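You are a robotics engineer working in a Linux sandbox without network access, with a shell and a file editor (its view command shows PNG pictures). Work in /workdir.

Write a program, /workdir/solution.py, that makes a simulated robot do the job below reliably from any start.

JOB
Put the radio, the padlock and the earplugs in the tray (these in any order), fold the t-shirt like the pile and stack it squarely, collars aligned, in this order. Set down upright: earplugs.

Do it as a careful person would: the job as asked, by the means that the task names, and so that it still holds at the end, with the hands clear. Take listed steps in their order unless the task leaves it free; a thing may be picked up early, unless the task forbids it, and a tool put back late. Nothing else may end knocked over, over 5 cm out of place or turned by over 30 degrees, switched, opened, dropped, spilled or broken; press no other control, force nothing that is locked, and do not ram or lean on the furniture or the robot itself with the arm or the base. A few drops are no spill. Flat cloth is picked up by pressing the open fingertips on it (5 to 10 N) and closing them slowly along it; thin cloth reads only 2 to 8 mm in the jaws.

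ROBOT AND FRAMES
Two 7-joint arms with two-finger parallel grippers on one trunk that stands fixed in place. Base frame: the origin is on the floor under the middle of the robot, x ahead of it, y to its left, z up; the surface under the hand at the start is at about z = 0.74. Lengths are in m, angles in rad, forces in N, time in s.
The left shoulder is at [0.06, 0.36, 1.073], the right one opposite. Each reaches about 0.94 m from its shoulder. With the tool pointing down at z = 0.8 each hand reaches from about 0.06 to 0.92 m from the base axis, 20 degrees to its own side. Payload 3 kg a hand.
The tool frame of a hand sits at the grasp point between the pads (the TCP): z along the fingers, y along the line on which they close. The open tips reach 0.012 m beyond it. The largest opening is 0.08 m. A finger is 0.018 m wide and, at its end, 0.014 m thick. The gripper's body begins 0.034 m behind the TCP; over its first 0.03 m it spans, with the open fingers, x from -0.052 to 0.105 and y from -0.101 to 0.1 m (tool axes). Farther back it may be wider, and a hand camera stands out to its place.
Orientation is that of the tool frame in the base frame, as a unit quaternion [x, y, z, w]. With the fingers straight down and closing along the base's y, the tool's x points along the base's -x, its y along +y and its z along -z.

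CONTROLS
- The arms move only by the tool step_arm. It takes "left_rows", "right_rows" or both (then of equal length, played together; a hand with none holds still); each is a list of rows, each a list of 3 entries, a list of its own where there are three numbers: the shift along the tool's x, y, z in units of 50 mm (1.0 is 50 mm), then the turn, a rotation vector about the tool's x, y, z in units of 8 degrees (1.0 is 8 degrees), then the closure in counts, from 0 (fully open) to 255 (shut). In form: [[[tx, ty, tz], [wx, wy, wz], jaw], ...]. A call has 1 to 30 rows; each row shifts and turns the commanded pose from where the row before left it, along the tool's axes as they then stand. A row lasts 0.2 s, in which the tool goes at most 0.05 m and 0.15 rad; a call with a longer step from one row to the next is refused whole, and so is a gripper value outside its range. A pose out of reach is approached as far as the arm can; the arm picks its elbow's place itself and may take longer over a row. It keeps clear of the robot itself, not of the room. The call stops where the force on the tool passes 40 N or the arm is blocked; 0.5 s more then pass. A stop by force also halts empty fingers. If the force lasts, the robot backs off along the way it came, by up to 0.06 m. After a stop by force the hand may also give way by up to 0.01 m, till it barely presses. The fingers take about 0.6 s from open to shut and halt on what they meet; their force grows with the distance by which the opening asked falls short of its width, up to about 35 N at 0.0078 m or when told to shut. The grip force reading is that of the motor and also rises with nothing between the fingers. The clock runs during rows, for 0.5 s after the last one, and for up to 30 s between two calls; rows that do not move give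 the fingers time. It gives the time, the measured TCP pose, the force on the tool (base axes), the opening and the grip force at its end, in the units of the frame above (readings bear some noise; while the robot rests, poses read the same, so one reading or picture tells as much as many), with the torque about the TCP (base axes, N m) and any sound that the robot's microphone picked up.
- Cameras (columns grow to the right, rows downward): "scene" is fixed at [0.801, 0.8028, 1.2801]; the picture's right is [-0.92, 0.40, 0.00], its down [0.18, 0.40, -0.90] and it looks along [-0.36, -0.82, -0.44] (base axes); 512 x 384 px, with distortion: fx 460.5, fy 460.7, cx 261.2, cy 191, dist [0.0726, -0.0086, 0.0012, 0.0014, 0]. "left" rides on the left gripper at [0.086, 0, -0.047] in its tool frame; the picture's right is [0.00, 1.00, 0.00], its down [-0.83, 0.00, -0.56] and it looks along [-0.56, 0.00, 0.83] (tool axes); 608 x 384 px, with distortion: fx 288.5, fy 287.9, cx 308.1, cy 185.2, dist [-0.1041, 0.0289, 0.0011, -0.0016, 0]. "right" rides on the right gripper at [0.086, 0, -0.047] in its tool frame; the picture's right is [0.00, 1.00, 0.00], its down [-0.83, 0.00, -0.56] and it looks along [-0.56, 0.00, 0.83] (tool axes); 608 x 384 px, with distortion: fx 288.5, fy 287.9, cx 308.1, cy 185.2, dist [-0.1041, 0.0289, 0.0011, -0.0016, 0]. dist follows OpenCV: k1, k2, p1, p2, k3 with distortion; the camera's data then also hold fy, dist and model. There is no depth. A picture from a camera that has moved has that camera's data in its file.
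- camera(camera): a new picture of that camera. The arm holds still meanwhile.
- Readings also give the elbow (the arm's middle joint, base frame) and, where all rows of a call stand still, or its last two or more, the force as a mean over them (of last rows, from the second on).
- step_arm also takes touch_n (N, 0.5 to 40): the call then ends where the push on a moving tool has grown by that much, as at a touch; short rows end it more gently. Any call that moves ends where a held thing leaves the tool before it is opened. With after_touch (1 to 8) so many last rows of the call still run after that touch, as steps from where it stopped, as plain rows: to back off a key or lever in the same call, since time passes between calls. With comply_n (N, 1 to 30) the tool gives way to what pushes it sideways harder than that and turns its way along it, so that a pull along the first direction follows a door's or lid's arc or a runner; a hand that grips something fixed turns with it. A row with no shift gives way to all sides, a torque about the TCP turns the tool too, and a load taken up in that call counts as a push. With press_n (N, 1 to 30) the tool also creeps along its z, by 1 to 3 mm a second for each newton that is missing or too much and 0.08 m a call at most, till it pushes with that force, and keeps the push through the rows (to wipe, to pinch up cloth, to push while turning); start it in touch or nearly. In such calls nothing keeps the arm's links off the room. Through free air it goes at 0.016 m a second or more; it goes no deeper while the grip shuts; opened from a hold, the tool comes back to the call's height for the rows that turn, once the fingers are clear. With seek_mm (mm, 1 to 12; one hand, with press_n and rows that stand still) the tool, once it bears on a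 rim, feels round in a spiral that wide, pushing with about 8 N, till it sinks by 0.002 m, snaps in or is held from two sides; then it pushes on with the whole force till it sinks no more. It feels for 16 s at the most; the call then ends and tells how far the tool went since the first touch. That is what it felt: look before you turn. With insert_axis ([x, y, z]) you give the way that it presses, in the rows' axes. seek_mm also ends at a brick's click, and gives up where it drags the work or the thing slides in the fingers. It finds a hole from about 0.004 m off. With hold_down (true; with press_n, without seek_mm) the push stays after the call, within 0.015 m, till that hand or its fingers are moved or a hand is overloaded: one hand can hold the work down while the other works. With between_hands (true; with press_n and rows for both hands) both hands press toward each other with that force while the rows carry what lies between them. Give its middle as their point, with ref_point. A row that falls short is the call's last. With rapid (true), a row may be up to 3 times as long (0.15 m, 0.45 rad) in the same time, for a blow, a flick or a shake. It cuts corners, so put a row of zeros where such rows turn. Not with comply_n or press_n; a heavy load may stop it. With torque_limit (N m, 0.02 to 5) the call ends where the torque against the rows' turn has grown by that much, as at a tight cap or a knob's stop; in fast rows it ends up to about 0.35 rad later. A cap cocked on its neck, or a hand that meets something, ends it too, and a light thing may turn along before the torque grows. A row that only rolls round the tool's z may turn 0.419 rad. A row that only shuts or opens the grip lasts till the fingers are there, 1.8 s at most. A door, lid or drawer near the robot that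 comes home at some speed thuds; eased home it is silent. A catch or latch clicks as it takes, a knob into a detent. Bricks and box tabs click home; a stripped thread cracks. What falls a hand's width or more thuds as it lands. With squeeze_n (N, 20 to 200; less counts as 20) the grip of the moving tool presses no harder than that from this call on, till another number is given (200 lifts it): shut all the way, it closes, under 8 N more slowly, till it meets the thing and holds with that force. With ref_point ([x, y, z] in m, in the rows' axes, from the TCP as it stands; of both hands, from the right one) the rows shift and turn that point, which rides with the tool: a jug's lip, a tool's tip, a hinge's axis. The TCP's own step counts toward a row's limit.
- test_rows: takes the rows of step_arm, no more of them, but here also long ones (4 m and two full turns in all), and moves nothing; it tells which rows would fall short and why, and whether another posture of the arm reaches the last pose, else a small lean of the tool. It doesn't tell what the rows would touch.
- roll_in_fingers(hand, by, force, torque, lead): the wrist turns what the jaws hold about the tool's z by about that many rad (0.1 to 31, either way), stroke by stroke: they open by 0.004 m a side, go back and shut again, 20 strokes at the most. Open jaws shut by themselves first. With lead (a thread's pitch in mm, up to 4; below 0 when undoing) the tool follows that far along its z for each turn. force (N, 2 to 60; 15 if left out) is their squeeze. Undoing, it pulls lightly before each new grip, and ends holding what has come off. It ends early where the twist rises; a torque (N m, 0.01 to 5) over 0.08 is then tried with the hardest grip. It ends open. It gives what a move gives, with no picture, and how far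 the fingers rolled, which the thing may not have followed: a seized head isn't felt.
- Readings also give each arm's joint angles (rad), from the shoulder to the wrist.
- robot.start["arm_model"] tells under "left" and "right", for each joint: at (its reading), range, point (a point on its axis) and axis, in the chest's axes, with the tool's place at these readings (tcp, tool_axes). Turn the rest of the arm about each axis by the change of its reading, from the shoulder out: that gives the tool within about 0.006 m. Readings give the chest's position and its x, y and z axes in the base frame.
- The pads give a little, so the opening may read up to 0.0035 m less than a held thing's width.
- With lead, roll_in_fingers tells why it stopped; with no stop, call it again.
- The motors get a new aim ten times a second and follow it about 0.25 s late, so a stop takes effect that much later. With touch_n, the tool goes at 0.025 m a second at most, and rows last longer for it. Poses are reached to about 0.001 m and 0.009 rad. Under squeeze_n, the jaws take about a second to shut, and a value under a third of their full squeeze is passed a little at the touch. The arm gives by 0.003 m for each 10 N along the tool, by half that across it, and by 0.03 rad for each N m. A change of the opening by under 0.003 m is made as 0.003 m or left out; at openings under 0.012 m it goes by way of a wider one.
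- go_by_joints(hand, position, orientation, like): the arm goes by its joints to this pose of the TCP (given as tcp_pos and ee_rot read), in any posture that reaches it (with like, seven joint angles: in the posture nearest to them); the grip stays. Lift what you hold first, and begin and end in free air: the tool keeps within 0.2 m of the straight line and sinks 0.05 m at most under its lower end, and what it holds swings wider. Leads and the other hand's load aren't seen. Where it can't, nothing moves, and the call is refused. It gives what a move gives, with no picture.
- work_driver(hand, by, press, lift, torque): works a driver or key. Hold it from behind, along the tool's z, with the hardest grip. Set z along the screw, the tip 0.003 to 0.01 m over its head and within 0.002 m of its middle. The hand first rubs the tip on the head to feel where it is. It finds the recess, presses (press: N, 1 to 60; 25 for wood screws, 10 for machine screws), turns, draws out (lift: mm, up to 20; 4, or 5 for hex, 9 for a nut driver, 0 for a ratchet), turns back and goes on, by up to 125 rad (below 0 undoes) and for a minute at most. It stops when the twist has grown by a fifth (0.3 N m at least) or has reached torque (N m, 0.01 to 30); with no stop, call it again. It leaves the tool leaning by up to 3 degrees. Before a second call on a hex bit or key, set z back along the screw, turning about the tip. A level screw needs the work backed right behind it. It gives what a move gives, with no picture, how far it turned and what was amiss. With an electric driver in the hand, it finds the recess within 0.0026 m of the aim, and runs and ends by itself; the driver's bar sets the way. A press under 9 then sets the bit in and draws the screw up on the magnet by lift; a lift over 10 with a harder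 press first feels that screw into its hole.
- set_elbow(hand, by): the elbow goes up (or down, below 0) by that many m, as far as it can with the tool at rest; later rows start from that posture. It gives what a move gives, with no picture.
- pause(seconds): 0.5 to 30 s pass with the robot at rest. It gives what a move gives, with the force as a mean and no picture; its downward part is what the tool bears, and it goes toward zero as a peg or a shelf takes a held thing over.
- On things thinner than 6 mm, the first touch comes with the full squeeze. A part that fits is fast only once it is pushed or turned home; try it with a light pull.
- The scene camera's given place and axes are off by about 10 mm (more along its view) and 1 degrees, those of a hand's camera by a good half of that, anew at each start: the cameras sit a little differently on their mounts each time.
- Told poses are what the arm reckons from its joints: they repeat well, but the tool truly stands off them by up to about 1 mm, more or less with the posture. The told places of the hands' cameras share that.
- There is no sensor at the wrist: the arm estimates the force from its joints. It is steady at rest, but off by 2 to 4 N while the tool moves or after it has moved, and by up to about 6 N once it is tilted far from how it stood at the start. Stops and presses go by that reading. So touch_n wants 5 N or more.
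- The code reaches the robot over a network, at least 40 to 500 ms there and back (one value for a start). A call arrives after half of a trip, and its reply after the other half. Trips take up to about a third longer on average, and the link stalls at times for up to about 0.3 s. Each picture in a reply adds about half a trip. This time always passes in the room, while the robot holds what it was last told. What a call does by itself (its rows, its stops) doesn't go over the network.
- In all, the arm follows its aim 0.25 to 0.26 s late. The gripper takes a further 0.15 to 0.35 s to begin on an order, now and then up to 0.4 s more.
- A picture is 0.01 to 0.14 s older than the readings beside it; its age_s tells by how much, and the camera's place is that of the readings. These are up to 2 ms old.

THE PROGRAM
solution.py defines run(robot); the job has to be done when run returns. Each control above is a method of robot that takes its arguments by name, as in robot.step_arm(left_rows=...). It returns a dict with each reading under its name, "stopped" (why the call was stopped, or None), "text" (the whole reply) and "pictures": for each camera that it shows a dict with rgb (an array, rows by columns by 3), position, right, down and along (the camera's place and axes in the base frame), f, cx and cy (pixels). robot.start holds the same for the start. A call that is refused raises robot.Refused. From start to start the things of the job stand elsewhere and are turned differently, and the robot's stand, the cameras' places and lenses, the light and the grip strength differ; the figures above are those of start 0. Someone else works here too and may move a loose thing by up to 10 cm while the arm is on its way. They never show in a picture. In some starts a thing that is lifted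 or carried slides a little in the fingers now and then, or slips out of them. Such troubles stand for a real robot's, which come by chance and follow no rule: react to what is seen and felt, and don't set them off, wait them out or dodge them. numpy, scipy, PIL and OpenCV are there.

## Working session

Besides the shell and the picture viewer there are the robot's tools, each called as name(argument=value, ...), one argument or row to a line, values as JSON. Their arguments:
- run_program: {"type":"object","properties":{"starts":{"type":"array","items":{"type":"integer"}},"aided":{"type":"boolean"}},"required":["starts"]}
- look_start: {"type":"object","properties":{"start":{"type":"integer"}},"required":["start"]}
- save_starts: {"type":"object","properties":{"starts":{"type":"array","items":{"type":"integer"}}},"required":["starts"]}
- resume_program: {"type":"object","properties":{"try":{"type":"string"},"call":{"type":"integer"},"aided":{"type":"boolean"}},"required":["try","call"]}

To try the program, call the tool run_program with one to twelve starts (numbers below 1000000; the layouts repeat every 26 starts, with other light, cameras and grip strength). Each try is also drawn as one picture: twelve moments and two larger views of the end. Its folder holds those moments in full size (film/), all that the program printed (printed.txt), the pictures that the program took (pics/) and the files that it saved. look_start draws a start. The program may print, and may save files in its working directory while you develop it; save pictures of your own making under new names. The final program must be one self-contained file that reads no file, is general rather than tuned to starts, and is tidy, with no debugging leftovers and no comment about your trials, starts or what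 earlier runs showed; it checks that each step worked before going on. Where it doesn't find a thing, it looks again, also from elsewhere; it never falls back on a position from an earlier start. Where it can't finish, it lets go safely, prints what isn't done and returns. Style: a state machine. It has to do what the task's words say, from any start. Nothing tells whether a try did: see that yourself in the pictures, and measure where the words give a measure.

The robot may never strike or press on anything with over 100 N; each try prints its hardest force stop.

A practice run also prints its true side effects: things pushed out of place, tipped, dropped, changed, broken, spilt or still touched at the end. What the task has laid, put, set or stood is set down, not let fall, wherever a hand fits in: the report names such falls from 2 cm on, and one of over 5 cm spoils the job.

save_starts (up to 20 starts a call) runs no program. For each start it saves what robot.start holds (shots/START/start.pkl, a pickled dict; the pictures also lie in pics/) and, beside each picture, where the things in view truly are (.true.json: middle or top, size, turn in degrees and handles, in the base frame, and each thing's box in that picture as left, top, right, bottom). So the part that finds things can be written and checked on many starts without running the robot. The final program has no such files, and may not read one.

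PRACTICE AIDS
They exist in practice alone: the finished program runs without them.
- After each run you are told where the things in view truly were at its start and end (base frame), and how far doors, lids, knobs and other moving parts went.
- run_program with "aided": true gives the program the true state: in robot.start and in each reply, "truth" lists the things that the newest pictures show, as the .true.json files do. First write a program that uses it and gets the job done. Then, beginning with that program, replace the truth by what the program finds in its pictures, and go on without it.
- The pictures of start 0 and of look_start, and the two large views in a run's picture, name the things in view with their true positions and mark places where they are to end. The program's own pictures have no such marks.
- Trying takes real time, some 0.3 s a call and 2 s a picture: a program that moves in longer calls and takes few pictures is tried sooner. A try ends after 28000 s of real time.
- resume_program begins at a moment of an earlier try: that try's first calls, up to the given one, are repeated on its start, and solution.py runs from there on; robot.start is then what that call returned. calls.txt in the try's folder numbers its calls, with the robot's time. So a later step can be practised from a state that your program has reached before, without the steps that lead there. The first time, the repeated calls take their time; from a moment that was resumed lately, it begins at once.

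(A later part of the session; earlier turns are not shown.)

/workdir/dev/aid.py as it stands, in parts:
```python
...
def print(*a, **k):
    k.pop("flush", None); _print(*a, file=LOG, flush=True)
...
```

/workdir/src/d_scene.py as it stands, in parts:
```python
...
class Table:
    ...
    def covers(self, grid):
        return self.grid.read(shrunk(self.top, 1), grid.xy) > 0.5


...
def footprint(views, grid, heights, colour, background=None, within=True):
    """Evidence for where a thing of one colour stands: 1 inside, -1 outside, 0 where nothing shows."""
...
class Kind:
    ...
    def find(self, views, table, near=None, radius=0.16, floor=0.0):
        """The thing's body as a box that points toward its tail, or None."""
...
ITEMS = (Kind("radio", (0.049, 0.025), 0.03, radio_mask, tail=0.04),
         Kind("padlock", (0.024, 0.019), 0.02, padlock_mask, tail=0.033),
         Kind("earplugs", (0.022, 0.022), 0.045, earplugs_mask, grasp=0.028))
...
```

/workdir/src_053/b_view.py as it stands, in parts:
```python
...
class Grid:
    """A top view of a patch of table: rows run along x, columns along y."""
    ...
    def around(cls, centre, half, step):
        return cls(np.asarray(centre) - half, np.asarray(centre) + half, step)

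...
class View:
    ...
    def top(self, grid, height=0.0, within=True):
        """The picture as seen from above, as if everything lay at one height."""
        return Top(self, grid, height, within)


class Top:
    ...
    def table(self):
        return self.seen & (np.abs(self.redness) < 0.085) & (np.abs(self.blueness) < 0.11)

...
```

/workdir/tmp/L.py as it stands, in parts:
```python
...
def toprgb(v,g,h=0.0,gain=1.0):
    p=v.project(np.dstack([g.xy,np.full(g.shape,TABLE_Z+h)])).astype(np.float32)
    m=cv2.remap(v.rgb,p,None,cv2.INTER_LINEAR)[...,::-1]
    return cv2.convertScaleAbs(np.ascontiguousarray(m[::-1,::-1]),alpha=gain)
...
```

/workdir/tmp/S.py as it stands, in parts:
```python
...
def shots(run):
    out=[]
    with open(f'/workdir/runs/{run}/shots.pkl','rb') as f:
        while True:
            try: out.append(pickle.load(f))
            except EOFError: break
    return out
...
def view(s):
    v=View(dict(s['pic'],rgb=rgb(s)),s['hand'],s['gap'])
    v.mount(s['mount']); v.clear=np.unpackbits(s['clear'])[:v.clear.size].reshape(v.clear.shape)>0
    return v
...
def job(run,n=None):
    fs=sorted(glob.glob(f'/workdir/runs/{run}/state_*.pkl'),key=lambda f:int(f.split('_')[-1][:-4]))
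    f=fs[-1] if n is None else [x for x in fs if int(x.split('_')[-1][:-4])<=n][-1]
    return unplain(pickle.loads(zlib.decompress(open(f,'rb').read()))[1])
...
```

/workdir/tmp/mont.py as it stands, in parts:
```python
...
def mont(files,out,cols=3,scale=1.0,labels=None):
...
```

```bash
cd /workdir; cat src/g_cloth.py; cat dev/dbg.py dev/t.py; cat tmp/S.py
```

```text
class ClothMoves:
    """The ways in which the hands take, carry and push cloth."""

    def __init__(self, body):
        self.body, self.taken = body, {}

    def yaw(self, hand, places, closing, near=None):
        """A yaw at which the fingers close along a direction and the camera stays off the table at these places."""
        arm, near = self.body.arms[hand], self.body.pose(hand)[3] if near is None else near

        def cost(yaw):
            dip = max(arm.leaned(pose(xy, 0.016, yaw))[4] for xy in places)
            return abs(yaw - near) + 100 * max(0.0, dip - 0.15)

        return min(arm.yaws(np.mean(places, 0), angle_of(closing) + QUARTER, math.pi), key=cost)

    def tip_grip(self, hand, tip, into, inset, near):
        """A grip on a tip; where the hand has to lean to get there, it closes square to its lean."""
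        place, arm = tip + inset * into, self.body.arms[hand]
        closing = left_of(into if arm.lean(pose(place, 0.017)) < 0.05 else place - arm.shoulder[:2])
        return pose(place, 0.017, self.yaw(hand, [place], closing, near)), np.zeros(2)

    def pinch(self, grips, opening, press=7, floor=0.0):
        """Take cloth with each of the hands; one that comes up empty tries again with a wider reach."""
        self.taken.update({h: p for h, (p, _) in grips.items()})
        for attempt in range(3):
            self.gather({h: (p - np.r_[0.004 * attempt * out, 0, 0, 0, 0], out) for h, (p, out) in grips.items()},
                        opening + 0.009 * attempt, press + attempt, floor, 0.04 if attempt else 0.13)
            grips = {h: grip for h, grip in grips.items() if not self.holds(h)}
            if not grips:
                return
            self.body.move({h: [raised(self.body.pose(h), floor + 0.04)] for h in grips}, speed=0.1)
        raise Trouble("the fingers took no cloth")

    def gather(self, grips, opening, press, floor, approach):
        """Press the open fingers on cloth and close them.

        Each hand's grip is the pose where its fingers are to meet and the way to the finger that is to do the
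        moving; where that is zero, both move alike.
        """
        body = self.body
        starts = {h: p + np.r_[out * opening / 2, 0, 0, 0, 0] for h, (p, out) in grips.items()}
        if max(body.arms[h].lean(p) for h, p in starts.items()) > 0.5:
            raise Trouble("the cloth lies out of reach")
        body.travel({h: [raised(p, floor + approach), raised(p, floor + min(approach, 0.06))] for h, p in starts.items()},
                    speed=0.35, spin=1.6, opening=opening)
        body.move({h: [raised(p, floor + 0.022)] for h, p in starts.items()}, speed=0.15)
        rows = {}
        for hand, (_, out) in grips.items():
            shift = body.axes(hand).T @ np.r_[-out * opening / 8, 0] / 0.05 + (0.004, 0, 0)
            closing = [[shift.tolist(), [0, 0, 0], body.counts(opening * share)] for share in (0.75, 0.5, 0.25, 0.0)]
            rows[hand + "_rows"] = ([[[0, 0, 0], [0, 0, 0], body.jaws[hand]]] * 4 + closing
                                    + [[[-0.004, 0, 0], [0, 0, 0], 255]] * 3)
            body.jaws[hand] = 255
        body.reply = body.robot.step_arm(**rows, press_n=press)

    def holds(self, hand):
        return self.body.jaws[hand] == 255 and self.body.gap(hand) > 0.0012

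    def carry(self, paths, **options):
        arrived = self.body.move(paths, **options)
        if not arrived and all(self.holds(h) and np.linalg.norm(self.body.pose(h)[:3] - p[-1][:3]) < 0.05
                               for h, p in paths.items()):
            self.body.move({h: p[-1:] for h, p in paths.items()}, speed=0.1)
            arrived = all(np.linalg.norm(self.body.pose(h)[:3] - p[-1][:3]) < 0.02 for h, p in paths.items())
        if not all(map(self.holds, paths)):
            raise Trouble("the cloth left the fingers")
        if not arrived:
            raise Trouble(f"the cloth did not arrive ({self.body.reply['stopped'] or 'out of reach'})")

    def release(self, hands, opening=0.03):
        body = self.body
        body.play({h: [body.pose(h) + (0, 0, rise, 0, 0, 0) for rise in (0.001, 0.003, 0.004)] for h in hands},
                  {h: [body.counts(opening)] * 3 for h in hands})

    def put_back(self):
        """Bring what the hands still hold back to where they took it, and let go there."""
        here = {h: self.body.pose(h) for h in HANDS if self.holds(h)}
        if here:
            self.body.move({h: [raised(self.taken[h], min(0.15, p[2] - TABLE_Z)), raised(self.taken[h], 0.025)]
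                            for h, p in here.items()}, speed=0.15)
            self.release(here)

    def slide(self, hand, path, heights=(0.028, 0.022), press=5, speed=0.125):
        """Press the open fingers on cloth at the path's first pose and push it over the table along the rest.

        The fingers feel for the cloth between the two heights.
        """
        body, (high, low) = self.body, heights
        body.travel({hand: [raised(path[0], high + 0.11), raised(path[0], high + 0.04)]}, speed=0.35, spin=1.6, opening=0.08)
        body.move({hand: [raised(path[0], high)]}, speed=0.15)
        body.move({hand: [raised(path[0], low)]}, touch_n=7)
        here = body.pose(hand)
        steps = [here] * 3 + body.sample({hand: [raised(p, here[2] - TABLE_Z) for p in path[1:]]}, 0.2 * speed, 0.14)[hand]
        body.play({hand: steps}, {hand: [0] * len(steps)}, press_n=press)
        body.travel({hand: [raised(body.pose(hand), high + 0.11)]})

    @staticmethod
    def contact(pile, way):
        """Where open fingers meet the pile either side of the line through its middle, and the angle they face."""
        def entry(offset):
            line = pile.centre + offset * left_of(way) - np.arange(0, 0.25, 0.001)[:, None] * way
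            return line[np.argmax(pile.distance(line) > 0)]

        left, right = min(((entry(d), entry(-d)) for d in np.arange(0.02, 0.042, 0.002)),
                          key=lambda ends: abs(np.linalg.norm(ends[0] - ends[1]) - 0.08))
        return (left + right) / 2, angle_of(left - right) - QUARTER

    def pusher(self, pile, way, run_up=RUN_UP):
        """The left hand's pose, a little behind the pile, from which it pushes that one way."""
        (touch, facing), arm = self.contact(pile, way), self.body.arms["left"]
        place = touch - 0.01 * heading(facing) - run_up * way
        yaw = next(yaw for miss in sorted(np.arange(-0.5, 0.5, 0.05), key=abs) for yaw in arm.yaws(place, facing + miss))
        poses = [pose(place, 0.0195, yaw, pitch) for pitch in (0.0, -0.08, -0.16)]
        return next((p for p in poses if arm.lean(p) == 0), poses[-1])

    def can_shove(self, pile, way, clutter):
        """Whether the left hand reaches behind the pile, with its fingers clear of these points."""
        start = self.pusher(pile, way)
        fingers = Solid(start[:2], start[3], (0.009, 0.054), 0.0)
        return self.body.arms["left"].lean(start) < 0.03 and fingers.distance(clutter).min(initial=1.0) > 0.012

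    def shove(self, pile, shift, twist=0.0, run_up=RUN_UP):
        """Come down behind the pile, push and steer it over the table and draw back; give the pile as it should stand."""
        body, way = self.body, unit(shift)
        start, ahead = self.pusher(pile, way, run_up), np.r_[way, 0, 0, 0, 0]
        touch, goal = start + run_up * ahead, Solid(pile.centre + shift, pile.angle + twist, pile.half, pile.height)
        end = np.r_[goal.point(*pile.local(touch[:2])), touch[2], touch[3] + twist, touch[4:]]
        body.travel({"left": [raised(start, 0.17), raised(start, 0.1)]}, speed=0.35, spin=1.6, opening=0.08)
        body.move({"left": [raised(start, 0.055)]}, speed=0.12)
        if body.move({"left": [start]}, touch_n=11):
            body.move({"left": [touch, end]}, speed=0.07)
        here = body.pose("left")
        body.travel({"left": [here - 0.005 * ahead, raised(here - 0.02 * ahead, 0.06), raised(here - 0.02 * ahead, 0.17)]})
        share = max(0.0, (here - touch) @ ahead / ((end - touch) @ ahead))
        return Solid(pile.centre + share * shift, pile.angle + share * twist, pile.half, pile.height)

    def leg(self, pile, goal):
        """The next push on a flat side that brings the pile to a goal; None if it is near enough.

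        The pile goes along its length first, as far as the hand still reaches the side from which it is pushed across.
        """
        gaps = pile.local(goal)
        ahead, aside = np.where((gaps > 0.016) | (gaps < -0.035), gaps + 0.007 * np.sign(gaps), 0.0)
        across = aside * left_of(pile.along)
        if aside and ahead > 0:
            ahead = next((part for part in np.arange(ahead, 0.02, -0.01) if not any(
                self.pusher(pile.shifted(part * pile.along + done), unit(across))[4] for done in (0, across))), 0.0)
        return ahead * pile.along if ahead else across if aside else None

    @staticmethod
    def arc(start, end, yaw, pitch=0.0, land=0.024, lift=0.8, count=7):
        """The way of an edge that is turned over from start to end."""
        radius = np.linalg.norm(end - start) / 2
        return [pose(start + (end - start) * (1 - math.cos(t)) / 2,
                     0.016 + lift * radius * math.sin(t) + (land - 0.016) * t / math.pi, yaw, pitch)
                for t in np.linspace(0, math.pi, count)[1:]]


# ======================================================= development only
import pickle, os, traceback
LOG = open("log.txt", "w")
T0 = time.time()
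SHOTS = []
np.set_printoptions(precision=3, suppress=True, linewidth=200)
def log(*a):
    print(*a, file=LOG, flush=True)
class Spy:
    def __init__(s, r, n=0):
        s.r = r; s.start = r.start; s.Refused = r.Refused; s.n = n; s.truth = {}; s.state = ""
    def __getattr__(s, name):
        f = getattr(s.r, name)
        def call(**k):
            s.n += 1
            res = f(**k)
            for t in res.get("truth") or []: s.truth[t["name"] + (" low" if t["name"].startswith("folded") and t["centre"][2] < 0.76 else "")] = t
            if name != "camera":
                rows = [v for kk, v in k.items() if kk.endswith("_rows")]
                opts = {kk: v for kk, v in k.items() if not kk.endswith("_rows") and kk not in ("position", "like", "orientation")}
                log(f"  #{s.n} [{res['clock']:.1f}|{time.time()-T0:.0f}] {name[:4]} n={len(rows[0]) if rows else ''} {opts or ''}", *[
                    f"{h[0]}:{np.round(res[h+'_tcp_pos'],3)} g{res[h+'_finger_gap']*1000:.1f} F{np.round(res[h+'_contact_force'],0)}" for h in HANDS if h + "_rows" in k or not rows],
                    (res["stopped"] or "")[:70])
            return res
        return call
_view = Body.view
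def view_(s, picture, hand):
    v = _view(s, picture, hand)
    ok, png = cv2.imencode(".png", v.rgb)
    pic = {k: x for k, x in picture.items() if k != "rgb"}
    SHOTS.append(dict(state=s.robot.state, n=s.robot.n, hand=hand, pic=pic, png=png, gap=s.gap(hand), clear=np.packbits(v.clear), mount=s.mounts[hand], truth=dict(s.robot.truth)))
    with open("shots.pkl", "ab") as f: pickle.dump(SHOTS[-1], f)
    log(f"  #{s.robot.n} look {hand} shot {len(SHOTS)-1}")
    return v
Body.view = view_
def plain(o):
    if isinstance(o, Counter): return o
    if isinstance(o, dict): return {k: plain(v) for k, v in o.items() if k not in ("robot", "pictures")}
    if isinstance(o, (list, tuple)): return type(o)(plain(v) for v in o)
    if type(o).__name__ == "Kind": return {"__kind__": o.name}
    if type(o).__name__ == "View": return None
    if hasattr(o, "__dict__") and type(o).__name__ in globals(): return {"__class__": type(o).__name__, **plain(o.__dict__)}
    return o
def unplain(o):
    if isinstance(o, Counter): return o
    if isinstance(o, dict):
        if "__kind__" in o: return [k for k in ITEMS if k.name == o["__kind__"]][0]
        d = {k: unplain(v) for k, v in o.items() if k != "__class__"}
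        if "__class__" in o:
            if o["__class__"] not in globals(): return None
            x = object.__new__(globals()[o["__class__"]]); x.__dict__.update(d); return x
        return d
    if isinstance(o, (list, tuple)): return type(o)(unplain(v) for v in o)
    return o
_step = Job.step
def step_(s, state):
    spy = s.body.robot
    spy.state = state
    log(f"STATE {state} after #{spy.n} cpu {time.process_time():.1f}")
    import zlib
    with open(f"state_{spy.n}.pkl", "wb") as f: f.write(zlib.compress(pickle.dumps((state, plain(s))), 1))
    if state in STOP_AT: return "finish"
    return _step(s, state)
Job.step = step_
_rec = Job.recover
def rec_(s, state, trouble):
    log("TROUBLE", state, trouble, "line", traceback.extract_tb(trouble.__traceback__)[1].lineno)
    return _rec(s, state, trouble)
Job.recover = rec_
STOP_AT = ()
RESUME = None
BENCH = {}
def run(robot):
    global RESUME
    if BENCH and robot.start["clock"] > 0:
        RESUME = BENCH[min(BENCH, key=lambda c: abs(c - robot.start["clock"]))]
    if RESUME and "arm_model" not in robot.start or RESUME and robot.start["clock"] > 0:
        import zlib
        path, n, first = RESUME[:3]
        state, data = pickle.loads(zlib.decompress(open(f"/workdir/runs/{path}/state_{n}.pkl", "rb").read()))
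        job = unplain(data); job.cloth = ClothMoves(job.body); job.body.robot = Spy(robot, RESUME[3] if len(RESUME) > 3 else n)
        if len(RESUME) > 3:
            job.body.reply = robot.start; job.body.jaws = {h: 255 if job.body.gap(h) < 0.01 else job.body.counts(job.body.gap(h)) for h in HANDS}
        job.run(first or state)
    else:
        Job(Spy(robot)).run()

def T(s, tag=""):
    t = s.body.robot.truth.get("blue t-shirt")
    if t and s.table and "own_corners" in t:
        K = np.array(t["own_corners"] + [t["neck"]])
        log("   SHIRT", tag, np.c_[K[:, :2], K[:, 2] - TABLE_Z].round(3).tolist(), "open", t["lies_open"], "top", t["top_z"], "c", t["centre"][:2], "PILE", [(x["centre"][:2], x["yaw"]) for k, x in sorted(s.body.robot.truth.items()) if k.startswith("folded")])
_step2 = Job.step
def step2_(s, state):
    nxt = _step2(s, state)
    B = lambda b: (b.centre.round(3), (2 * b.half).round(3), round(b.angle, 3)) if isinstance(b, Solid) else b
    if state in ("read_shirt", "line_up", "check_stack", "return_pile"):
        try:
            T(s, "-> " + nxt)
            log("   area", s.shirt and round(s.shirt.area, 4), "sheet", B(s.sheet), "packet", B(s.packet), "pile", B(s.pile), "goal", B(getattr(s, "goal", None)), s.stacked)
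        except Exception as e: log("dbg", repr(e))
    if time.time() - T0 > CAP and nxt not in ("stack", "check_stack", "return_pile") or time.time() - T0 > CAP + 450: return "finish"
    return nxt
Job.step = step2_
CAP = 3300
Job.margin = 0.02; Job.home = Job.goal = Job.tail = None; Job.shakes = 0; Job.laid_out = Job.ending = Job.halved = False
SLIPS = {}; CARRIES = Counter()
_carry = ClothMoves.carry
def carry_(s, paths, **o):
    spy = s.body.robot
    CARRIES[spy.state] += 1
    for (x, y), (state, nth, hand) in SLIPS.items():
        if np.linalg.norm(np.array(HOME0[0]) - (x, y)) < 0.03 and (spy.state, CARRIES[spy.state]) == (state, nth):
            log("FORCED SLIP", hand)
            s.body.jaws[hand] = 150
            s.body.move(paths, **o)
            s.body.grip({hand: 0.0})
            raise Trouble("the cloth left the fingers")
    return _carry(s, paths, **o)
ClothMoves.carry = carry_
HOME0 = []
_survey = Job.survey
def survey_(s):
    r = _survey(s); HOME0[:] = [s.pile.centre]; return r
Job.survey = survey_
Job.barred = []
from L import *
import zlib
def shots(run):
    out=[]
    with open(f'/workdir/runs/{run}/shots.pkl','rb') as f:
        while True:
            try: out.append(pickle.load(f))
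            except EOFError: break
    return out
def rgb(s): return cv2.imdecode(s['png'],cv2.IMREAD_COLOR)
def view(s):
    v=View(dict(s['pic'],rgb=rgb(s)),s['hand'],s['gap'])
    v.mount(s['mount']); v.clear=np.unpackbits(s['clear'])[:v.clear.size].reshape(v.clear.shape)>0
    return v
def unplain(o):
    if isinstance(o, Counter): return o
    if isinstance(o, dict):
        if "__kind__" in o: return [k for k in ITEMS if k.name == o["__kind__"]][0]
        d = {k: unplain(v) for k, v in o.items() if k != "__class__"}
        if "__class__" in o:
            if o["__class__"] not in globals(): return None
            x = object.__new__(globals()[o["__class__"]]); x.__dict__.update(d); return x
        return d
    if isinstance(o, (list, tuple)): return type(o)(unplain(v) for v in o)
    return o
def job(run,n=None):
    fs=sorted(glob.glob(f'/workdir/runs/{run}/state_*.pkl'),key=lambda f:int(f.split('_')[-1][:-4]))
    f=fs[-1] if n is None else [x for x in fs if int(x.split('_')[-1][:-4])<=n][-1]
    return unplain(pickle.loads(zlib.decompress(open(f,'rb').read()))[1])
if __name__=='__main__':
    # S.py out cols scale run:idx,idx ...
    ims=[];labs=[]
    for a in sys.argv[4:]:
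        r,i=a.split(':');S=shots(r)
        if i[0].isalpha(): i=','.join(str(k) for k,x in enumerate(S) if x['state'] in i.split(',') or x['state']+'/'+x['hand'][0] in i.split(',')) or '9999'
        idx=range(*[int(x) if x else len(S) for x in i.split('..')]) if '..' in i else map(int,i.split(','))
        for k in idx:
            if k<len(S): ims.append(rgb(S[k])[...,::-1].copy());labs.append(f"{r[4:]} {k} #{S[k]['n']} {S[k]['state']} {S[k]['hand'][0]}")
    mont(ims,sys.argv[1],int(sys.argv[2]),float(sys.argv[3]),labs)
def marked(x,scale=1.0,gain=1.6):
    im=cv2.convertScaleAbs(rgb(x)[...,::-1].copy(),alpha=gain);im=cv2.resize(im,None,fx=scale,fy=scale,interpolation=cv2.INTER_CUBIC)
    if x['hand']!='scene':
        t=x['truth']['blue t-shirt'];v=view(x)
        for p,n in zip(v.project(np.array(t['own_corners']+[t['neck']]))*scale,('H1','H2','B','A','N')):
            cv2.circle(im,tuple(map(int,p)),3,(0,0,255),-1);cv2.putText(im,n,(int(p[0])+4,int(p[1])),0,0.5,(0,255,255),1)
    return im
```

```bash
cd /workdir; export PYTHONPATH=$PYTHONPATH:tmp; cat tmp/L.py; grep -E "^STATE|TROUBLE" runs/055_start66/log.txt | head -60; cat runs/055_start66/printed.txt; ls runs/055_start77; cat src/d_scene.py
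```

```text
import glob,pickle,sys,os
sys.path.insert(0,'/workdir/tmp')
from mont import mont
exec(''.join(open(f).read() for f in sorted(glob.glob('/workdir/src/*.py'))))
np.set_printoptions(precision=3,suppress=True,linewidth=170)
TR=pickle.load(open('/workdir/tmp/truth.pkl','rb'))
def toprgb(v,g,h=0.0,gain=1.0):
    p=v.project(np.dstack([g.xy,np.full(g.shape,TABLE_Z+h)])).astype(np.float32)
    m=cv2.remap(v.rgb,p,None,cv2.INTER_LINEAR)[...,::-1]
    return cv2.convertScaleAbs(np.ascontiguousarray(m[::-1,::-1]),alpha=gain)
def px(g,xy):
    c=g.cell(np.asarray(xy)[...,:2]);return np.stack([g.shape[1]-1-c[...,1],g.shape[0]-1-c[...,0]],-1).round().astype(np.int32)
def dot(im,g,xy,col=(0,0,255),r=3):
    for p in px(g,xy).reshape(-1,2): cv2.circle(im,tuple(map(int,p)),r,col,-1)
def poly(im,g,xy,col=(0,255,255),closed_=True): cv2.polylines(im,[px(g,xy)],closed_,col,1)
STATE survey after #0 cpu 0.6
STATE choose_item after #14 cpu 10.8
STATE pick_item after #14 cpu 10.9
STATE check_item after #17 cpu 11.0
STATE choose_item after #21 cpu 11.6
STATE pick_item after #21 cpu 11.7
STATE check_item after #24 cpu 11.8
STATE choose_item after #28 cpu 12.2
STATE pick_item after #28 cpu 12.3
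STATE check_item after #31 cpu 12.4
STATE choose_item after #35 cpu 12.8
STATE pick_item after #35 cpu 12.9
STATE check_item after #38 cpu 13.0
STATE choose_item after #42 cpu 13.5
STATE pick_item after #42 cpu 13.6
STATE check_item after #45 cpu 13.7
STATE choose_item after #49 cpu 14.2
STATE pick_item after #49 cpu 14.3
STATE check_item after #52 cpu 14.4
STATE choose_item after #56 cpu 14.9
STATE pick_item after #56 cpu 15.0
STATE choose_item after #59 cpu 15.2
STATE pick_item after #59 cpu 15.3
STATE place_item after #66 cpu 15.5
STATE check_item after #72 cpu 15.6
STATE choose_item after #73 cpu 15.7
STATE pick_item after #73 cpu 15.8
STATE place_item after #80 cpu 16.0
STATE check_item after #86 cpu 16.1
STATE choose_item after #87 cpu 16.2
STATE pick_item after #87 cpu 16.3
STATE place_item after #95 cpu 16.5
STATE check_item after #101 cpu 16.6
STATE choose_item after #102 cpu 16.7
STATE read_shirt after #102 cpu 16.7
Not done: the t-shirt not folded and stacked
calls.txt
film
film.png
log.txt
pics
printed.txt
shots.pkl
solution.py
state_0.pkl
state_14.pkl
state_20.pkl
state_26.pkl
state_27.pkl
state_33.pkl
state_38.pkl
state_39.pkl
state_48.pkl
state_54.pkl
state_55.pkl


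# ---------------------------------------------------------------- the table and the solid things on it

class Table:
    """The table's near edge, its bare top and the walls that bound it."""

    def __init__(self, views, shoulders):
        self.grid = grid = Grid((-0.1, -1.1), (1.5, 1.3), 0.005)
        green, seen = np.zeros((2,) + grid.shape, bool)
        for view in views:
            top = view.top(grid)
            steep = np.linalg.norm(grid.xy - view.position[:2], axis=-1) < 2.6 * (view.position[2] - TABLE_Z)
            green |= opened(top.table, 2) & steep
            seen |= top.seen & steep
        parts = blobs(closed(green, 3), 4000)
        if not parts:
            raise Trouble("no table in view")
        outline = grid.outline(parts[0])
        border = outline[grid.read(shrunk(seen, 4), outline) > 0.5]
        angle = max(np.radians(np.arange(0, 90, 0.25)),
                    key=lambda a: sum(self.side(outline, border, a + k * QUARTER)[2] for k in range(4)))
        sides = [self.side(outline, border, angle + k * QUARTER) for k in range(4)]
        self.inward, self.edge, _ = max(sides, key=lambda s: s[1])
        self.left = left_of(self.inward)
        self.walls = [(normal, offset) for normal, offset, length in sides
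                      if length * grid.step > 0.1 and min(s[:2] @ normal for s in shoulders) > offset + 0.1]
        self.top = grid.fill(cv2.convexHull(outline.astype(np.float32))[:, 0])

    @staticmethod
    def side(outline, border, angle):
        """The inward normal of the table's side at an angle, its offset, and on how many points it rests."""
        normal = heading(angle)
        depths = border @ normal
        depths = depths[depths < (outline @ normal).min() + 0.03]
        if len(depths) == 0:
            return normal, (outline @ normal).min(), 0
        middle = np.median(depths)
        return normal, middle - 0.002, np.exp(-0.5 * ((depths - middle) / 0.004) ** 2).sum()

    @property
    def yaw(self):
        return angle_of(self.inward)

    def place(self, deep, across):
        """The point so deep in from the near edge and so far to the left."""
        return (self.edge + deep) * self.inward + across * self.left

    def deep(self, xy):
        return np.asarray(xy)[..., :2] @ self.inward - self.edge

    def across(self, xy):
        return np.asarray(xy)[..., :2] @ self.left

    def covers(self, grid):
        return self.grid.read(shrunk(self.top, 1), grid.xy) > 0.5


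class Solid:
    """A box on the table: its middle, the angle of its long axis, its half sizes and its height."""

    def __init__(self, centre, angle, half, height):
        self.centre, self.angle, self.half, self.height = np.array(centre, float), angle, np.array(half), height

    @property
    def along(self):
        return heading(self.angle)

    @property
    def corners(self):
        return rectangle(self.centre, self.angle, self.half)

    def local(self, xy):
        return (np.asarray(xy) - self.centre) @ np.array([self.along, left_of(self.along)]).T

    def point(self, ahead, left):
        return self.centre + ahead * self.along + left * left_of(self.along)

    def shifted(self, shift):
        return Solid(self.centre + shift, self.angle, self.half, self.height)

    def distance(self, xy):
        """Signed distance from the outline, positive outside."""
        beyond = np.abs(self.local(xy)) - self.half
        return np.linalg.norm(np.maximum(beyond, 0), axis=-1) + np.minimum(beyond.max(-1), 0)

    def fitted(self, grid, evidence, free=False):
        """This box shifted and turned, and resized if free, to cover the most positive evidence."""
        near = (np.abs(self.distance(grid.xy)) < 0.025) & (evidence != 0)
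        points, weights = grid.xy[near], evidence[near]

        def box(x):
            grow = 0.01 * x[3:] if free else 0
            return Solid(self.centre + 0.01 * x[:2], self.angle + 0.01 * x[2] / self.half.max(),
                         self.half + grow, self.height)

        def loss(x):
            trial = box(x)
            return -weights @ np.prod(1 + np.tanh((trial.half - np.abs(trial.local(points))) / 0.003), -1)

        size = 5 if free else 3
        simplex = np.r_[np.zeros((1, size)), 0.4 * np.eye(size)]
        return box(minimize(loss, simplex[0], method="Nelder-Mead",
                            options={"initial_simplex": simplex, "xatol": 0.02, "fatol": 1e9}).x)


def footprint(views, grid, heights, colour, background=None, within=True):
    """Evidence for where a thing of one colour stands: 1 inside, -1 outside, 0 where nothing shows."""
    inside, outside = np.zeros((2,) + grid.shape)
    for view in views:
        tops = [view.top(grid, h, within) for h in heights]
        masks = [colour(t) for t in tops]
        inside += np.all(masks, 0)
        outside += np.any([(t.seen if background is None else background(t)) & ~m for t, m in zip(tops, masks)], 0)
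    return np.sign(inside - 1.5 * outside)


def box_around(grid, mask, height):
    centre, sides, degrees = cv2.minAreaRect(grid.xy[mask].astype(np.float32))
    angle = math.radians(degrees) + (QUARTER if sides[1] > sides[0] else 0)
    return Solid(centre, angle, np.sort(sides)[::-1] / 2, height)


class Kind:
    """What is known of a thing beforehand: its body's half sizes, its height, its colour and what juts from it."""

    def __init__(self, name, half, height, colour, tail=0.0, grasp=0.016):
        self.name, self.half, self.height, self.colour = name, np.array(half), height, colour
        self.tail, self.grasp = tail, grasp

    def find(self, views, table, near=None, radius=0.16, floor=0.0):
        """The thing's body as a box that points toward its tail, or None."""
        grid = (Grid((0.1, -1.0), (1.25, 1.1), 0.003) if near is None else Grid.around(near, radius, 0.0015))
        heights = (floor + 0.2 * self.height, floor + 0.85 * self.height)
        evidence = footprint(views, grid, heights, self.colour, within=table.covers(grid))
        area = 4 * self.half.prod()
        boxes = []
        for part in blobs(opened(evidence > 0, 0.008 / grid.step), 0.4 * area / grid.step ** 2):
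            box = box_around(grid, part, self.height)
            boxes.append((np.abs(np.log(box.half / self.half)).sum() + 1 - grid.area(part) / (4 * box.half.prod()), box))
        if not boxes or min(b[0] for b in boxes) > 0.8:
            return None
        box = min(boxes, key=lambda b: b[0])[1]
        if not self.tail:
            return Solid(box.centre, 0.0, self.half, self.height)
        tops = [v.top(grid, floor + 0.5 * self.height, table.covers(grid)) for v in views]
        metal = sum(t.grey & ~grown(self.colour(t), 0.004 / grid.step) for t in tops)
        options = []
        for quarter in range(0, 4, 1 if self.half[0] < 1.5 * self.half[1] else 2):
            body = Solid(box.centre, box.angle + quarter * QUARTER, self.half, self.height)
            zone = Solid(body.point(self.half[0] + 0.021, 0), body.angle, (0.013, self.half[1]), 0)
            options.append((metal[grid.fill(zone.corners)].sum(), body))
        return max(options, key=lambda o: o[0])[1].fitted(grid, evidence)

    def whole(self, body):
        """The box round the body and its tail."""
        return Solid(body.point(self.tail / 2, 0), body.angle, self.half + (self.tail / 2, 0), self.height)


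ITEMS = (Kind("radio", (0.049, 0.025), 0.03, radio_mask, tail=0.04),
         Kind("padlock", (0.024, 0.019), 0.02, padlock_mask, tail=0.033),
         Kind("earplugs", (0.022, 0.022), 0.045, earplugs_mask, grasp=0.028))
TRAY_HEIGHT, TRAY_FLOOR, TRAY_WALL = 0.04, 0.004, 0.004


def tray_footprint(views, grid):
    return footprint(views, grid, (0.01, TRAY_HEIGHT - 0.002), tray_mask,
                     lambda t: opened(closed(t.table, 1), 0.02 / grid.step))


def tray_stands(view, tray):
    """Whether a picture agrees with where the tray is thought to be."""
    grid = Grid.around(tray.centre, 0.26, 0.002)
    evidence, distance = tray_footprint([view], grid), tray.distance(grid.xy)
    return grid.area(opened((evidence * np.sign(distance) > 0) & (np.abs(distance) > 0.008), 1)) < 2e-4


def find_tray(views, known=None):
    """The tray's outer box; where it is known already, its size is kept."""
    grid = Grid((0.1, -1.0), (1.25, 1.1), 0.003) if known is None else Grid.around(known.centre, 0.26, 0.002)
    evidence = tray_footprint(views, grid)
    parts = blobs(opened(evidence > 0, 0.004 / grid.step), 0.008 / grid.step ** 2)
    if not parts:
        return None
    box = box_around(grid, parts[0], TRAY_HEIGHT)
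    if known is None:
        return box.fitted(grid, evidence, free=True)
    turned = known.angle + wrap(box.angle - known.angle, QUARTER)
    trials = [guess.fitted(grid, evidence) for guess in (known, Solid(box.centre, turned, known.half, TRAY_HEIGHT))]
    return max(trials, key=lambda t: evidence[t.distance(grid.xy) < 0].sum())


def box_gap(first, second):
    """How far apart two boxes are; below zero where they overlap."""
    return min(a.distance(np.linspace(b.corners, np.roll(b.corners, 1, 0), 9)).min()
               for a, b in ((first, second), (second, first)))


def lettering(top, cloth):
    """The print on a piece of cloth as a point at its emblem, turned from the words toward that; None without one."""
    inner = shrunk(cloth, 0.005 / top.grid.step)
    if not (inner & top.blue).any():
        return None
    emblem = inner & top.seen & (top.blueness < -0.1) & (top.redness > 0.2)
    words = inner & top.seen & (top.light > np.median(top.light[inner & top.blue]) + 0.45) & (top.blueness > 0.12)
    words &= ~grown(emblem, 0.008 / top.grid.step)
    if top.grid.area(emblem) < 1.5e-4:
        return None
    centre = top.grid.xy[emblem].mean(0)
    words = top.grid.xy[words & (np.linalg.norm(top.grid.xy - centre, axis=-1) < 0.095)]
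    if len(words) * top.grid.step ** 2 < 1.5e-4:
        return Solid(centre, None, (0, 0), top.height)
    upward = angle_of(centre - words.mean(0))
    across_lines = angle_of(np.linalg.eigh(np.cov(words.T))[1][:, 0])
    return Solid(centre, upward + np.clip(0.7 * wrap(across_lines - upward, math.pi), -0.15, 0.15), (0, 0), top.height)


def cloth_mask(top):
    return filled(closed(top.blue, 0.003 / top.grid.step))


PILE_HEIGHT, STACK_HEIGHT = 0.042, 0.062


def find_pile(views, known=None, height=PILE_HEIGHT):
    """The pile of folded shirts as a box that points toward their collars."""
    grid = Grid((0.1, -1.0), (1.25, 1.1), 0.003) if known is None else Grid.around(known.centre, 0.28, 0.002)
    evidence = footprint(views, grid, (height - 0.013, height), cloth_mask, lambda t: t.table)
    parts = blobs(opened(evidence > 0, 0.042 / grid.step), 0.03 / grid.step ** 2)
    boxes = [box_around(grid, part, height) for part in parts]
    squareness = [grid.area(part) / (4 * box.half.prod()) for part, box in zip(parts, boxes)]
    if not parts or max(squareness) < 0.84:
        return None
    merits = squareness if known is None else [-np.linalg.norm(box.centre - known.centre) for box in boxes]
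    box = boxes[int(np.argmax(merits))].fitted(grid, evidence, free=True)
    close = Grid.around(box.centre, 0.2, 0.002)
    face = close.fill(box.corners)
    marks = [lettering(top, face) for top in (v.top(close, height) for v in views) if top.seen[face].mean() > 0.8]
    ways = [mark.along for mark in marks if mark and mark.angle is not None]
    if not ways:
        return None
    quarters = round(wrap(angle_of(np.mean(ways, 0)) - box.angle) / QUARTER)
    return Solid(box.centre, wrap(box.angle + quarters * QUARTER), np.roll(box.half, quarters), height)


def find_heap(views, table, pile):
    """A box round the crumpled shirt."""
    grid = Grid((0.1, -1.0), (1.25, 1.1), 0.004)
    evidence = footprint(views, grid, (0.015,), cloth_mask, lambda t: t.table, table.covers(grid))
    parts = blobs(opened((evidence > 0) & (pile.distance(grid.xy) > 0.02), 2), 0.012 / grid.step ** 2)
    return box_around(grid, parts[0], 0.09) if parts else None
```

```bash
cd /workdir; export PYTHONPATH=$PYTHONPATH:tmp; sed -n 14,50p runs/055_start66/log.txt; python3 tmp/S.py tmp/a.png 3 0.8 055_start66:9,10,11,24,25,26
```

```text
  #11 [19.5|27] go_b n= {'hand': 'right'} l:[0.42 0.44 1.16] g79.9 F[ 1.  1. -1.] r:[ 0.54 -0.2   1.14] g79.9 F[-1. -0.  0.] 
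  #12 look right shot 7
  #13 [23.5|33] go_b n= {'hand': 'right'} l:[0.42 0.44 1.16] g79.9 F[0. 0. 0.] r:[ 0.5   -0.2    1.161] g79.9 F[-1. -1.  0.] 
  #14 look right shot 8
STATE choose_item after #14 cpu 10.8
STATE pick_item after #14 cpu 10.9
  #15 [36.3|77] go_b n= {'hand': 'right'} l:[0.42 0.44 1.16] g79.9 F[-1.  1. -1.] r:[ 0.51  -0.342  0.92 ] g79.9 F[-1. -1.  1.] 
  #16 [38.0|79] step n=2  r:[ 0.51  -0.342  0.86 ] g72.0 F[-0. -1.  0.] 
  #17 look right shot 9
STATE check_item after #17 cpu 11.0
  #18 look right shot 10
  #19 [40.2|84] step n=2  r:[ 0.51  -0.342  0.91 ] g72.0 F[ 0. -1. -0.] 
  #20 [42.4|86] go_b n= {'hand': 'right'} l:[0.42 0.44 1.16] g79.9 F[ 1.  0. -0.] r:[ 0.494 -0.382  1.1  ] g72.0 F[-1. -0.  2.] 
  #21 look right shot 11
STATE choose_item after #21 cpu 11.6
STATE pick_item after #21 cpu 11.7
  #22 [45.4|92] go_b n= {'hand': 'right'} l:[0.42 0.44 1.16] g79.9 F[ 0.  0. -1.] r:[ 0.508 -0.342  0.92 ] g72.0 F[ 0. -1. -0.] 
  #23 [46.6|93] step n=2  r:[ 0.509 -0.343  0.861] g72.0 F[ 0. -2.  0.] 
  #24 look right shot 12
STATE check_item after #24 cpu 11.8
  #25 look right shot 13
  #26 [48.7|97] step n=2  r:[ 0.509 -0.344  0.909] g72.0 F[-1. -1. -1.] 
  #27 [50.9|101] go_b n= {'hand': 'right'} l:[0.42 0.44 1.16] g79.9 F[-1. -0. -1.] r:[ 0.492 -0.381  1.1  ] g72.0 F[-0. -1.  1.] 
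  #28 look right shot 14
STATE choose_item after #28 cpu 12.2
STATE pick_item after #28 cpu 12.3
  #29 [53.9|105] go_b n= {'hand': 'right'} l:[0.42 0.44 1.16] g79.9 F[-0.  1. -0.] r:[ 0.509 -0.343  0.92 ] g72.0 F[-1. -0.  1.] 
  #30 [55.1|107] step n=2  r:[ 0.508 -0.342  0.86 ] g72.0 F[-0. -0.  0.] 
  #31 look right shot 15
STATE check_item after #31 cpu 12.4
  #32 look right shot 16
  #33 [57.2|111] step n=2  r:[ 0.509 -0.341  0.91 ] g72.0 F[-1.  0. -0.] 
  #34 [59.4|113] go_b n= {'hand': 'right'} l:[0.42 0.44 1.16] g79.9 F[ 0.  0. -2.] r:[ 0.493 -0.382  1.1  ] g72.0 F[ 1. -2. -0.] 
  #35 look right shot 17
STATE choose_item after #35 cpu 12.8
STATE pick_item after #35 cpu 12.9
  #36 [62.3|118] go_b n= {'hand': 'right'} l:[0.42 0.44 1.16] g79.9 F[ 0.  0. -1.] r:[ 0.509 -0.342  0.92 ] g72.0 F[ 0. -1.  1.] 
```

View /workdir/tmp/a.png

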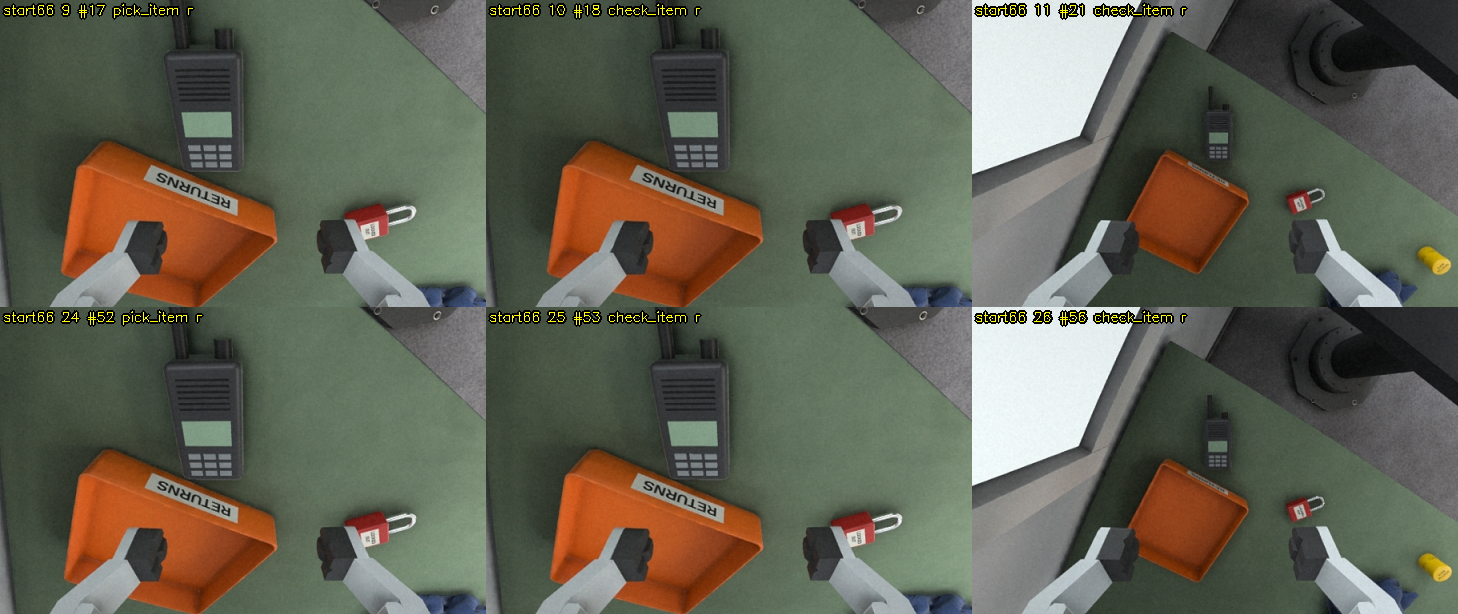

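```bash
cd /workdir; export PYTHONPATH=$PYTHONPATH:tmp; cat src/b_view.py; cat > tmp/r1.py <<'E'
from S import *
run='055_start66';S=shots(run);j=job(run,14);k=ITEMS[0]
ims=[]
for i in (9,10,11,24,27,28):
    v=view(S[i]);near=j.items['radio'].centre
    g=Grid.around(near,0.16,0.0015)
    ev=footprint([v],g,(0.006,0.0255),k.colour,within=j.table.covers(g))
    b=k.find([v],j.table,near);print(i,S[i]['state'],b and (b.centre,b.angle))
    t=v.top(g,0.0255,j.table.covers(g))
    im=toprgb(v,g,0.0255,1.5);m=np.dstack([(ev>0)*255,k.colour(t)*255,t.table*120]).astype(np.uint8)[::-1,::-1]
    ims+=[im,m]
mont(ims,'tmp/a.png',6,1.2)
E
python3 tmp/r1.py
```

```text
# ---------------------------------------------------------------- pictures

class Grid:
    """A top view of a patch of table: rows run along x, columns along y."""

    def __init__(self, low, high, step):
        self.low, self.step = np.array(low, float), step
        xs, ys = (np.arange(low[i], high[i], step) for i in (0, 1))
        self.xy = np.stack(np.meshgrid(xs, ys, indexing="ij"), -1)
        self.shape = self.xy.shape[:2]

    @classmethod
    def around(cls, centre, half, step):
        return cls(np.asarray(centre) - half, np.asarray(centre) + half, step)

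    def cell(self, xy):
        return (np.asarray(xy) - self.low) / self.step

    def read(self, field, xy, outside=0.0):
        cells = np.moveaxis(self.cell(xy).reshape(-1, 2), -1, 0)
        values = ndimage.map_coordinates(field.astype(np.float32, copy=False), cells, order=1, cval=outside)
        return values.reshape(np.shape(xy)[:-1])

    def area(self, mask):
        return float(mask.sum()) * self.step ** 2

    def fill(self, polygon):
        mask = np.zeros(self.shape, np.uint8)
        cv2.fillPoly(mask, [np.round(self.cell(polygon)[:, ::-1] * 16).astype(np.int32)], 1, shift=4)
        return mask > 0

    def outline(self, mask):
        """The outer contour of a blob, anticlockwise, as table coordinates."""
        found, _ = cv2.findContours(mask.astype(np.uint8), cv2.RETR_EXTERNAL, cv2.CHAIN_APPROX_NONE)
        points = self.low + max(found, key=len)[:, 0, ::-1] * self.step
        return points if cv2.contourArea(points.astype(np.float32), True) > 0 else points[::-1]

    def depth(self, mask):
        """Signed distance to the mask's border, positive inside."""
        inside = cv2.distanceTransform(mask.astype(np.uint8), cv2.DIST_L2, 5)
        outside = cv2.distanceTransform((~mask).astype(np.uint8), cv2.DIST_L2, 5)
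        return np.clip(np.where(mask, inside - 0.5, 0.5 - outside) * self.step, -2, 2).astype(np.float32)


class View:
    """A hand camera's picture with its lens model and its colours relative to the table's green."""

    def __init__(self, picture, hand, gap=0.08, green=None):
        self.hand = hand
        self.rgb = np.ascontiguousarray(picture["rgb"])
        u, _, vt = np.linalg.svd(np.array([picture[k] for k in ("right", "down", "along")], float).T)
        self.told = np.array(picture["position"], float), u @ vt
        self.mount(np.zeros(6))
        self.lens = np.array([[picture["f"], 0, picture["cx"]],
                              [0, picture.get("fy", picture["f"]), picture["cy"]], [0, 0, 1.0]])
        self.dist = np.array(picture.get("dist", np.zeros(5)), float)
        self.clear = ~self.fingers(gap)
        self.colour = self.log_colour(self.rgb)
        self.green = self.table_colour(green)

    def mount(self, error):
        """Apply the shift and turn by which the camera sits off its told place."""
        self.position = self.told[0] + self.told[1] @ error[:3]
        self.axes = self.told[1] @ turn(error[3:])

    def fingers(self, gap):
        mask = np.zeros(self.rgb.shape[:2], np.uint8)
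        mount = np.array([[0, -0.827, -0.562], [1, 0, 0], [0, -0.562, 0.827]])
        for side in (-1, 1):
            corners = [(x, side * (gap / 2 + y), z) for x in (-0.017, 0.017)
                       for y, z in ((-0.007, 0.018), (0.022, 0.018), (-0.007, -0.015), (0.02, -0.04), (0.047, -0.04))]
            rays = (np.array(corners) - (0.086, 0, -0.047)) @ mount
            cv2.fillConvexPoly(mask, cv2.convexHull(self.pixels(rays).astype(np.int32)), 1)
        return mask > 0

    @staticmethod
    def log_colour(rgb):
        """Red over green, blue over green and brightness, all as logarithms."""
        log = np.log(cv2.GaussianBlur(rgb.astype(np.float32), (0, 0), 0.8) + 4)
        return np.stack([log[..., 0] - log[..., 1], log[..., 2] - log[..., 1], log.mean(-1)], -1)

    def hide(self, points):
        """Mark what lies behind the body that these points span as not seen."""
        pixels = self.project(points)
        pixels = pixels[pixels[:, 0] != -1000].astype(np.int32)
        if len(pixels) > 2:
            self.clear &= cv2.fillConvexPoly(np.zeros(self.clear.shape, np.uint8), cv2.convexHull(pixels), 1) == 0

    def hide_ball(self, centre, radius):
        sight = unit(centre - self.position)
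        side = unit(np.cross(sight, self.axes[:, 1]))
        self.hide([centre + radius * turn(a * sight) @ side for a in np.arange(12) * math.pi / 6])

    def table_colour(self, fallback):
        red, blue = self.colour[..., 0], self.colour[..., 1]
        guess = self.clear & (red < -0.06) & (red > -0.4) & (blue < -0.06) & (blue > -0.45)
        if guess.sum() < 4000:
            return np.array([-0.16, -0.18, 4.5]) if fallback is None else fallback
        return np.median(self.colour[guess], 0)

    def pixels(self, rays):
        depth = np.maximum(rays[..., 2], 1e-3)
        x, y = rays[..., 0] / depth, rays[..., 1] / depth
        r2 = np.minimum(x * x + y * y, 3.0)
        k1, k2, p1, p2, k3 = self.dist
        gain = 1 + r2 * (k1 + r2 * (k2 + r2 * k3))
        u = x * gain + 2 * p1 * x * y + p2 * (r2 + 2 * x * x)
        v = y * gain + p1 * (r2 + 2 * y * y) + 2 * p2 * x * y
        return np.stack([u * self.lens[0, 0] + self.lens[0, 2], v * self.lens[1, 1] + self.lens[1, 2]], -1)

    def project(self, points):
        rays = (np.asarray(points, float) - self.position) @ self.axes
        pixels = self.pixels(rays)
        pixels[rays[..., 2] < 0.4 * np.linalg.norm(rays, axis=-1)] = -1000
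        return pixels

    def top(self, grid, height=0.0, within=True):
        """The picture as seen from above, as if everything lay at one height."""
        return Top(self, grid, height, within)


class Top:
    """A view laid onto a grid, with masks of the colours that matter."""

    def __init__(self, view, grid, height, within):
        self.view, self.grid, self.height = view, grid, height
        points = np.dstack([grid.xy, np.full(grid.shape, TABLE_Z + height)])
        pixels = view.project(points).astype(np.float32)
        self.seen = (cv2.remap(view.clear.astype(np.float32), pixels, None, cv2.INTER_LINEAR) > 0.99) & within
        colour = cv2.remap(view.colour, pixels, None, cv2.INTER_LINEAR) - view.green.astype(np.float32)
        self.redness, self.blueness, self.light = np.moveaxis(colour, -1, 0)

    @property
    def table(self):
        return self.seen & (np.abs(self.redness) < 0.085) & (np.abs(self.blueness) < 0.11)

    @property
    def blue(self):
        return self.seen & (self.blueness - self.redness > 0.27) & (self.blueness > 0.25)

    @property
    def orange(self):
        return self.seen & (self.redness > 0.55) & (self.blueness < -0.2)

    @property
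    def red(self):
        return self.seen & (self.redness > 0.48) & (self.blueness > -0.05)

    @property
    def yellow(self):
        return self.seen & (self.redness > 0.17) & (self.redness < 0.55) & (self.blueness < -0.3)

    @property
    def grey(self):
        return (self.seen & (self.blueness > 0.1) & (self.redness > 0.04) & (self.redness < 0.4)
                & (self.blueness - self.redness < 0.22))


def radio_mask(top):
    """Dull grey blobs, made whole across the display, which is as green as the table."""
    step = top.grid.step
    plain = top.seen & ~top.table & ~grown(top.blue | top.yellow | top.seen & (top.redness > 0.45), 2)
    mask = np.zeros_like(plain)
    for part in blobs(closed(opened(closed(plain, 0.002 / step), 0.006 / step), 0.019 / step), 0.001 / step ** 2):
        if np.median(top.light[part]) < 0.15 and top.grey[part].mean() > 0.4:
            mask |= hull(part) if top.grid.area(part) < 0.009 else part
    return mask


def padlock_mask(top):
    """Red with what it encloses; in the tray, whose glow reddens other things, only strong red counts."""
    red = top.red & ((top.redness > 0.75) | ~grown(opened(top.orange, 2), 0.02 / top.grid.step))
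    return filled(closed(red, 0.013 / top.grid.step))


def earplugs_mask(top):
    return filled(closed(top.yellow, 0.004 / top.grid.step))


def tray_mask(top):
    return filled(closed(top.orange, 0.004 / top.grid.step))


def table_pattern(top):
    """The faint mottling of the bare table, and where it can be seen."""
    bare = shrunk(closed(top.table, 1), 5)
    weight = bare.astype(np.float32)

    def mean(sigma):
        return cv2.GaussianBlur(top.light * weight, (0, 0), sigma) / (cv2.GaussianBlur(weight, (0, 0), sigma) + 1e-4)

    fine = mean(1.0) - 2 * mean(5.0) + mean(7.0)
    return np.clip(fine, -0.015, 0.015) * weight, bare


def calibrate(views, grid):
    """Find how each hand's camera sits off its told place, by matching the table's mottling between views."""
    patterns = [table_pattern(v.top(grid)) for v in views]
    size, slack, matches = 32, 9, []
    for (i, (first, first_ok)), (j, (second, second_ok)) in itertools.combinations(enumerate(patterns), 2):
        both = first_ok & second_ok
        for r in range(slack, grid.shape[0] - size - slack, size // 2):
            for c in range(slack, grid.shape[1] - size - slack, size // 2):
                if both[r:r + size, c:c + size].mean() < 0.7:
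                    continue
                score = cv2.matchTemplate(second[r - slack:r + size + slack, c - slack:c + size + slack],
                                          first[r:r + size, c:c + size], cv2.TM_CCOEFF_NORMED)
                a, b = np.unravel_index(score.argmax(), score.shape)
                if score[a, b] < 0.4 or not (0 < a < 2 * slack and 0 < b < 2 * slack):
                    continue
                peak = [(lo - hi) / (2 * (lo + hi - 2 * score[a, b]) - 1e-9)
                        for lo, hi in ((score[a - 1, b], score[a + 1, b]), (score[a, b - 1], score[a, b + 1]))]
                here = grid.xy[r, c] + (size - 1) / 2 * grid.step
                matches.append((i, j, *here, *(here + (np.array([a, b]) - slack + peak) * grid.step), score[a, b]))
    if len(matches) < 12:
        return {h: np.zeros(6) for h in HANDS}
    matches = np.array(matches)
    pairs = matches[:, :2].astype(int)
    spots = np.dstack([matches[:, 2:6].reshape(-1, 2, 2), np.full(pairs.shape, TABLE_Z)])
    origins, frames = np.array([v.position for v in views]), np.array([v.axes for v in views])
    rays = np.einsum("nka,nkab->nkb", spots - origins[pairs], frames[pairs])
    spread = np.tile([0.004] * 3 + [0.008] * 3, 2)

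    def misfit(x):
        error = dict(zip(HANDS, (x * spread).reshape(2, 6)))
        origin = np.array([v.told[0] + v.told[1] @ error[v.hand][:3] for v in views])[pairs]
        way = np.einsum("nkab,nkb->nka", np.array([v.told[1] @ turn(error[v.hand][3:]) for v in views])[pairs], rays)
        hits = origin[..., :2] + way[..., :2] * ((TABLE_Z - origin[..., 2]) / way[..., 2])[..., None]
        gap = (hits[:, 0] - hits[:, 1]) / 0.0015
        return np.r_[(gap * matches[:, 6:] / (1 + (gap ** 2).sum(1, keepdims=True)) ** 0.3).ravel(), 0.7 * x]

    x = least_squares(misfit, np.zeros(12), loss="soft_l1").x
    return dict(zip(HANDS, (x * spread).reshape(2, 6)))

9 pick_item None
10 check_item None
11 check_item (array([ 0.509, -0.372]), np.float64(3.6596679799149316))
24 pick_item None
27 pick_item None
28 pick_item None
```

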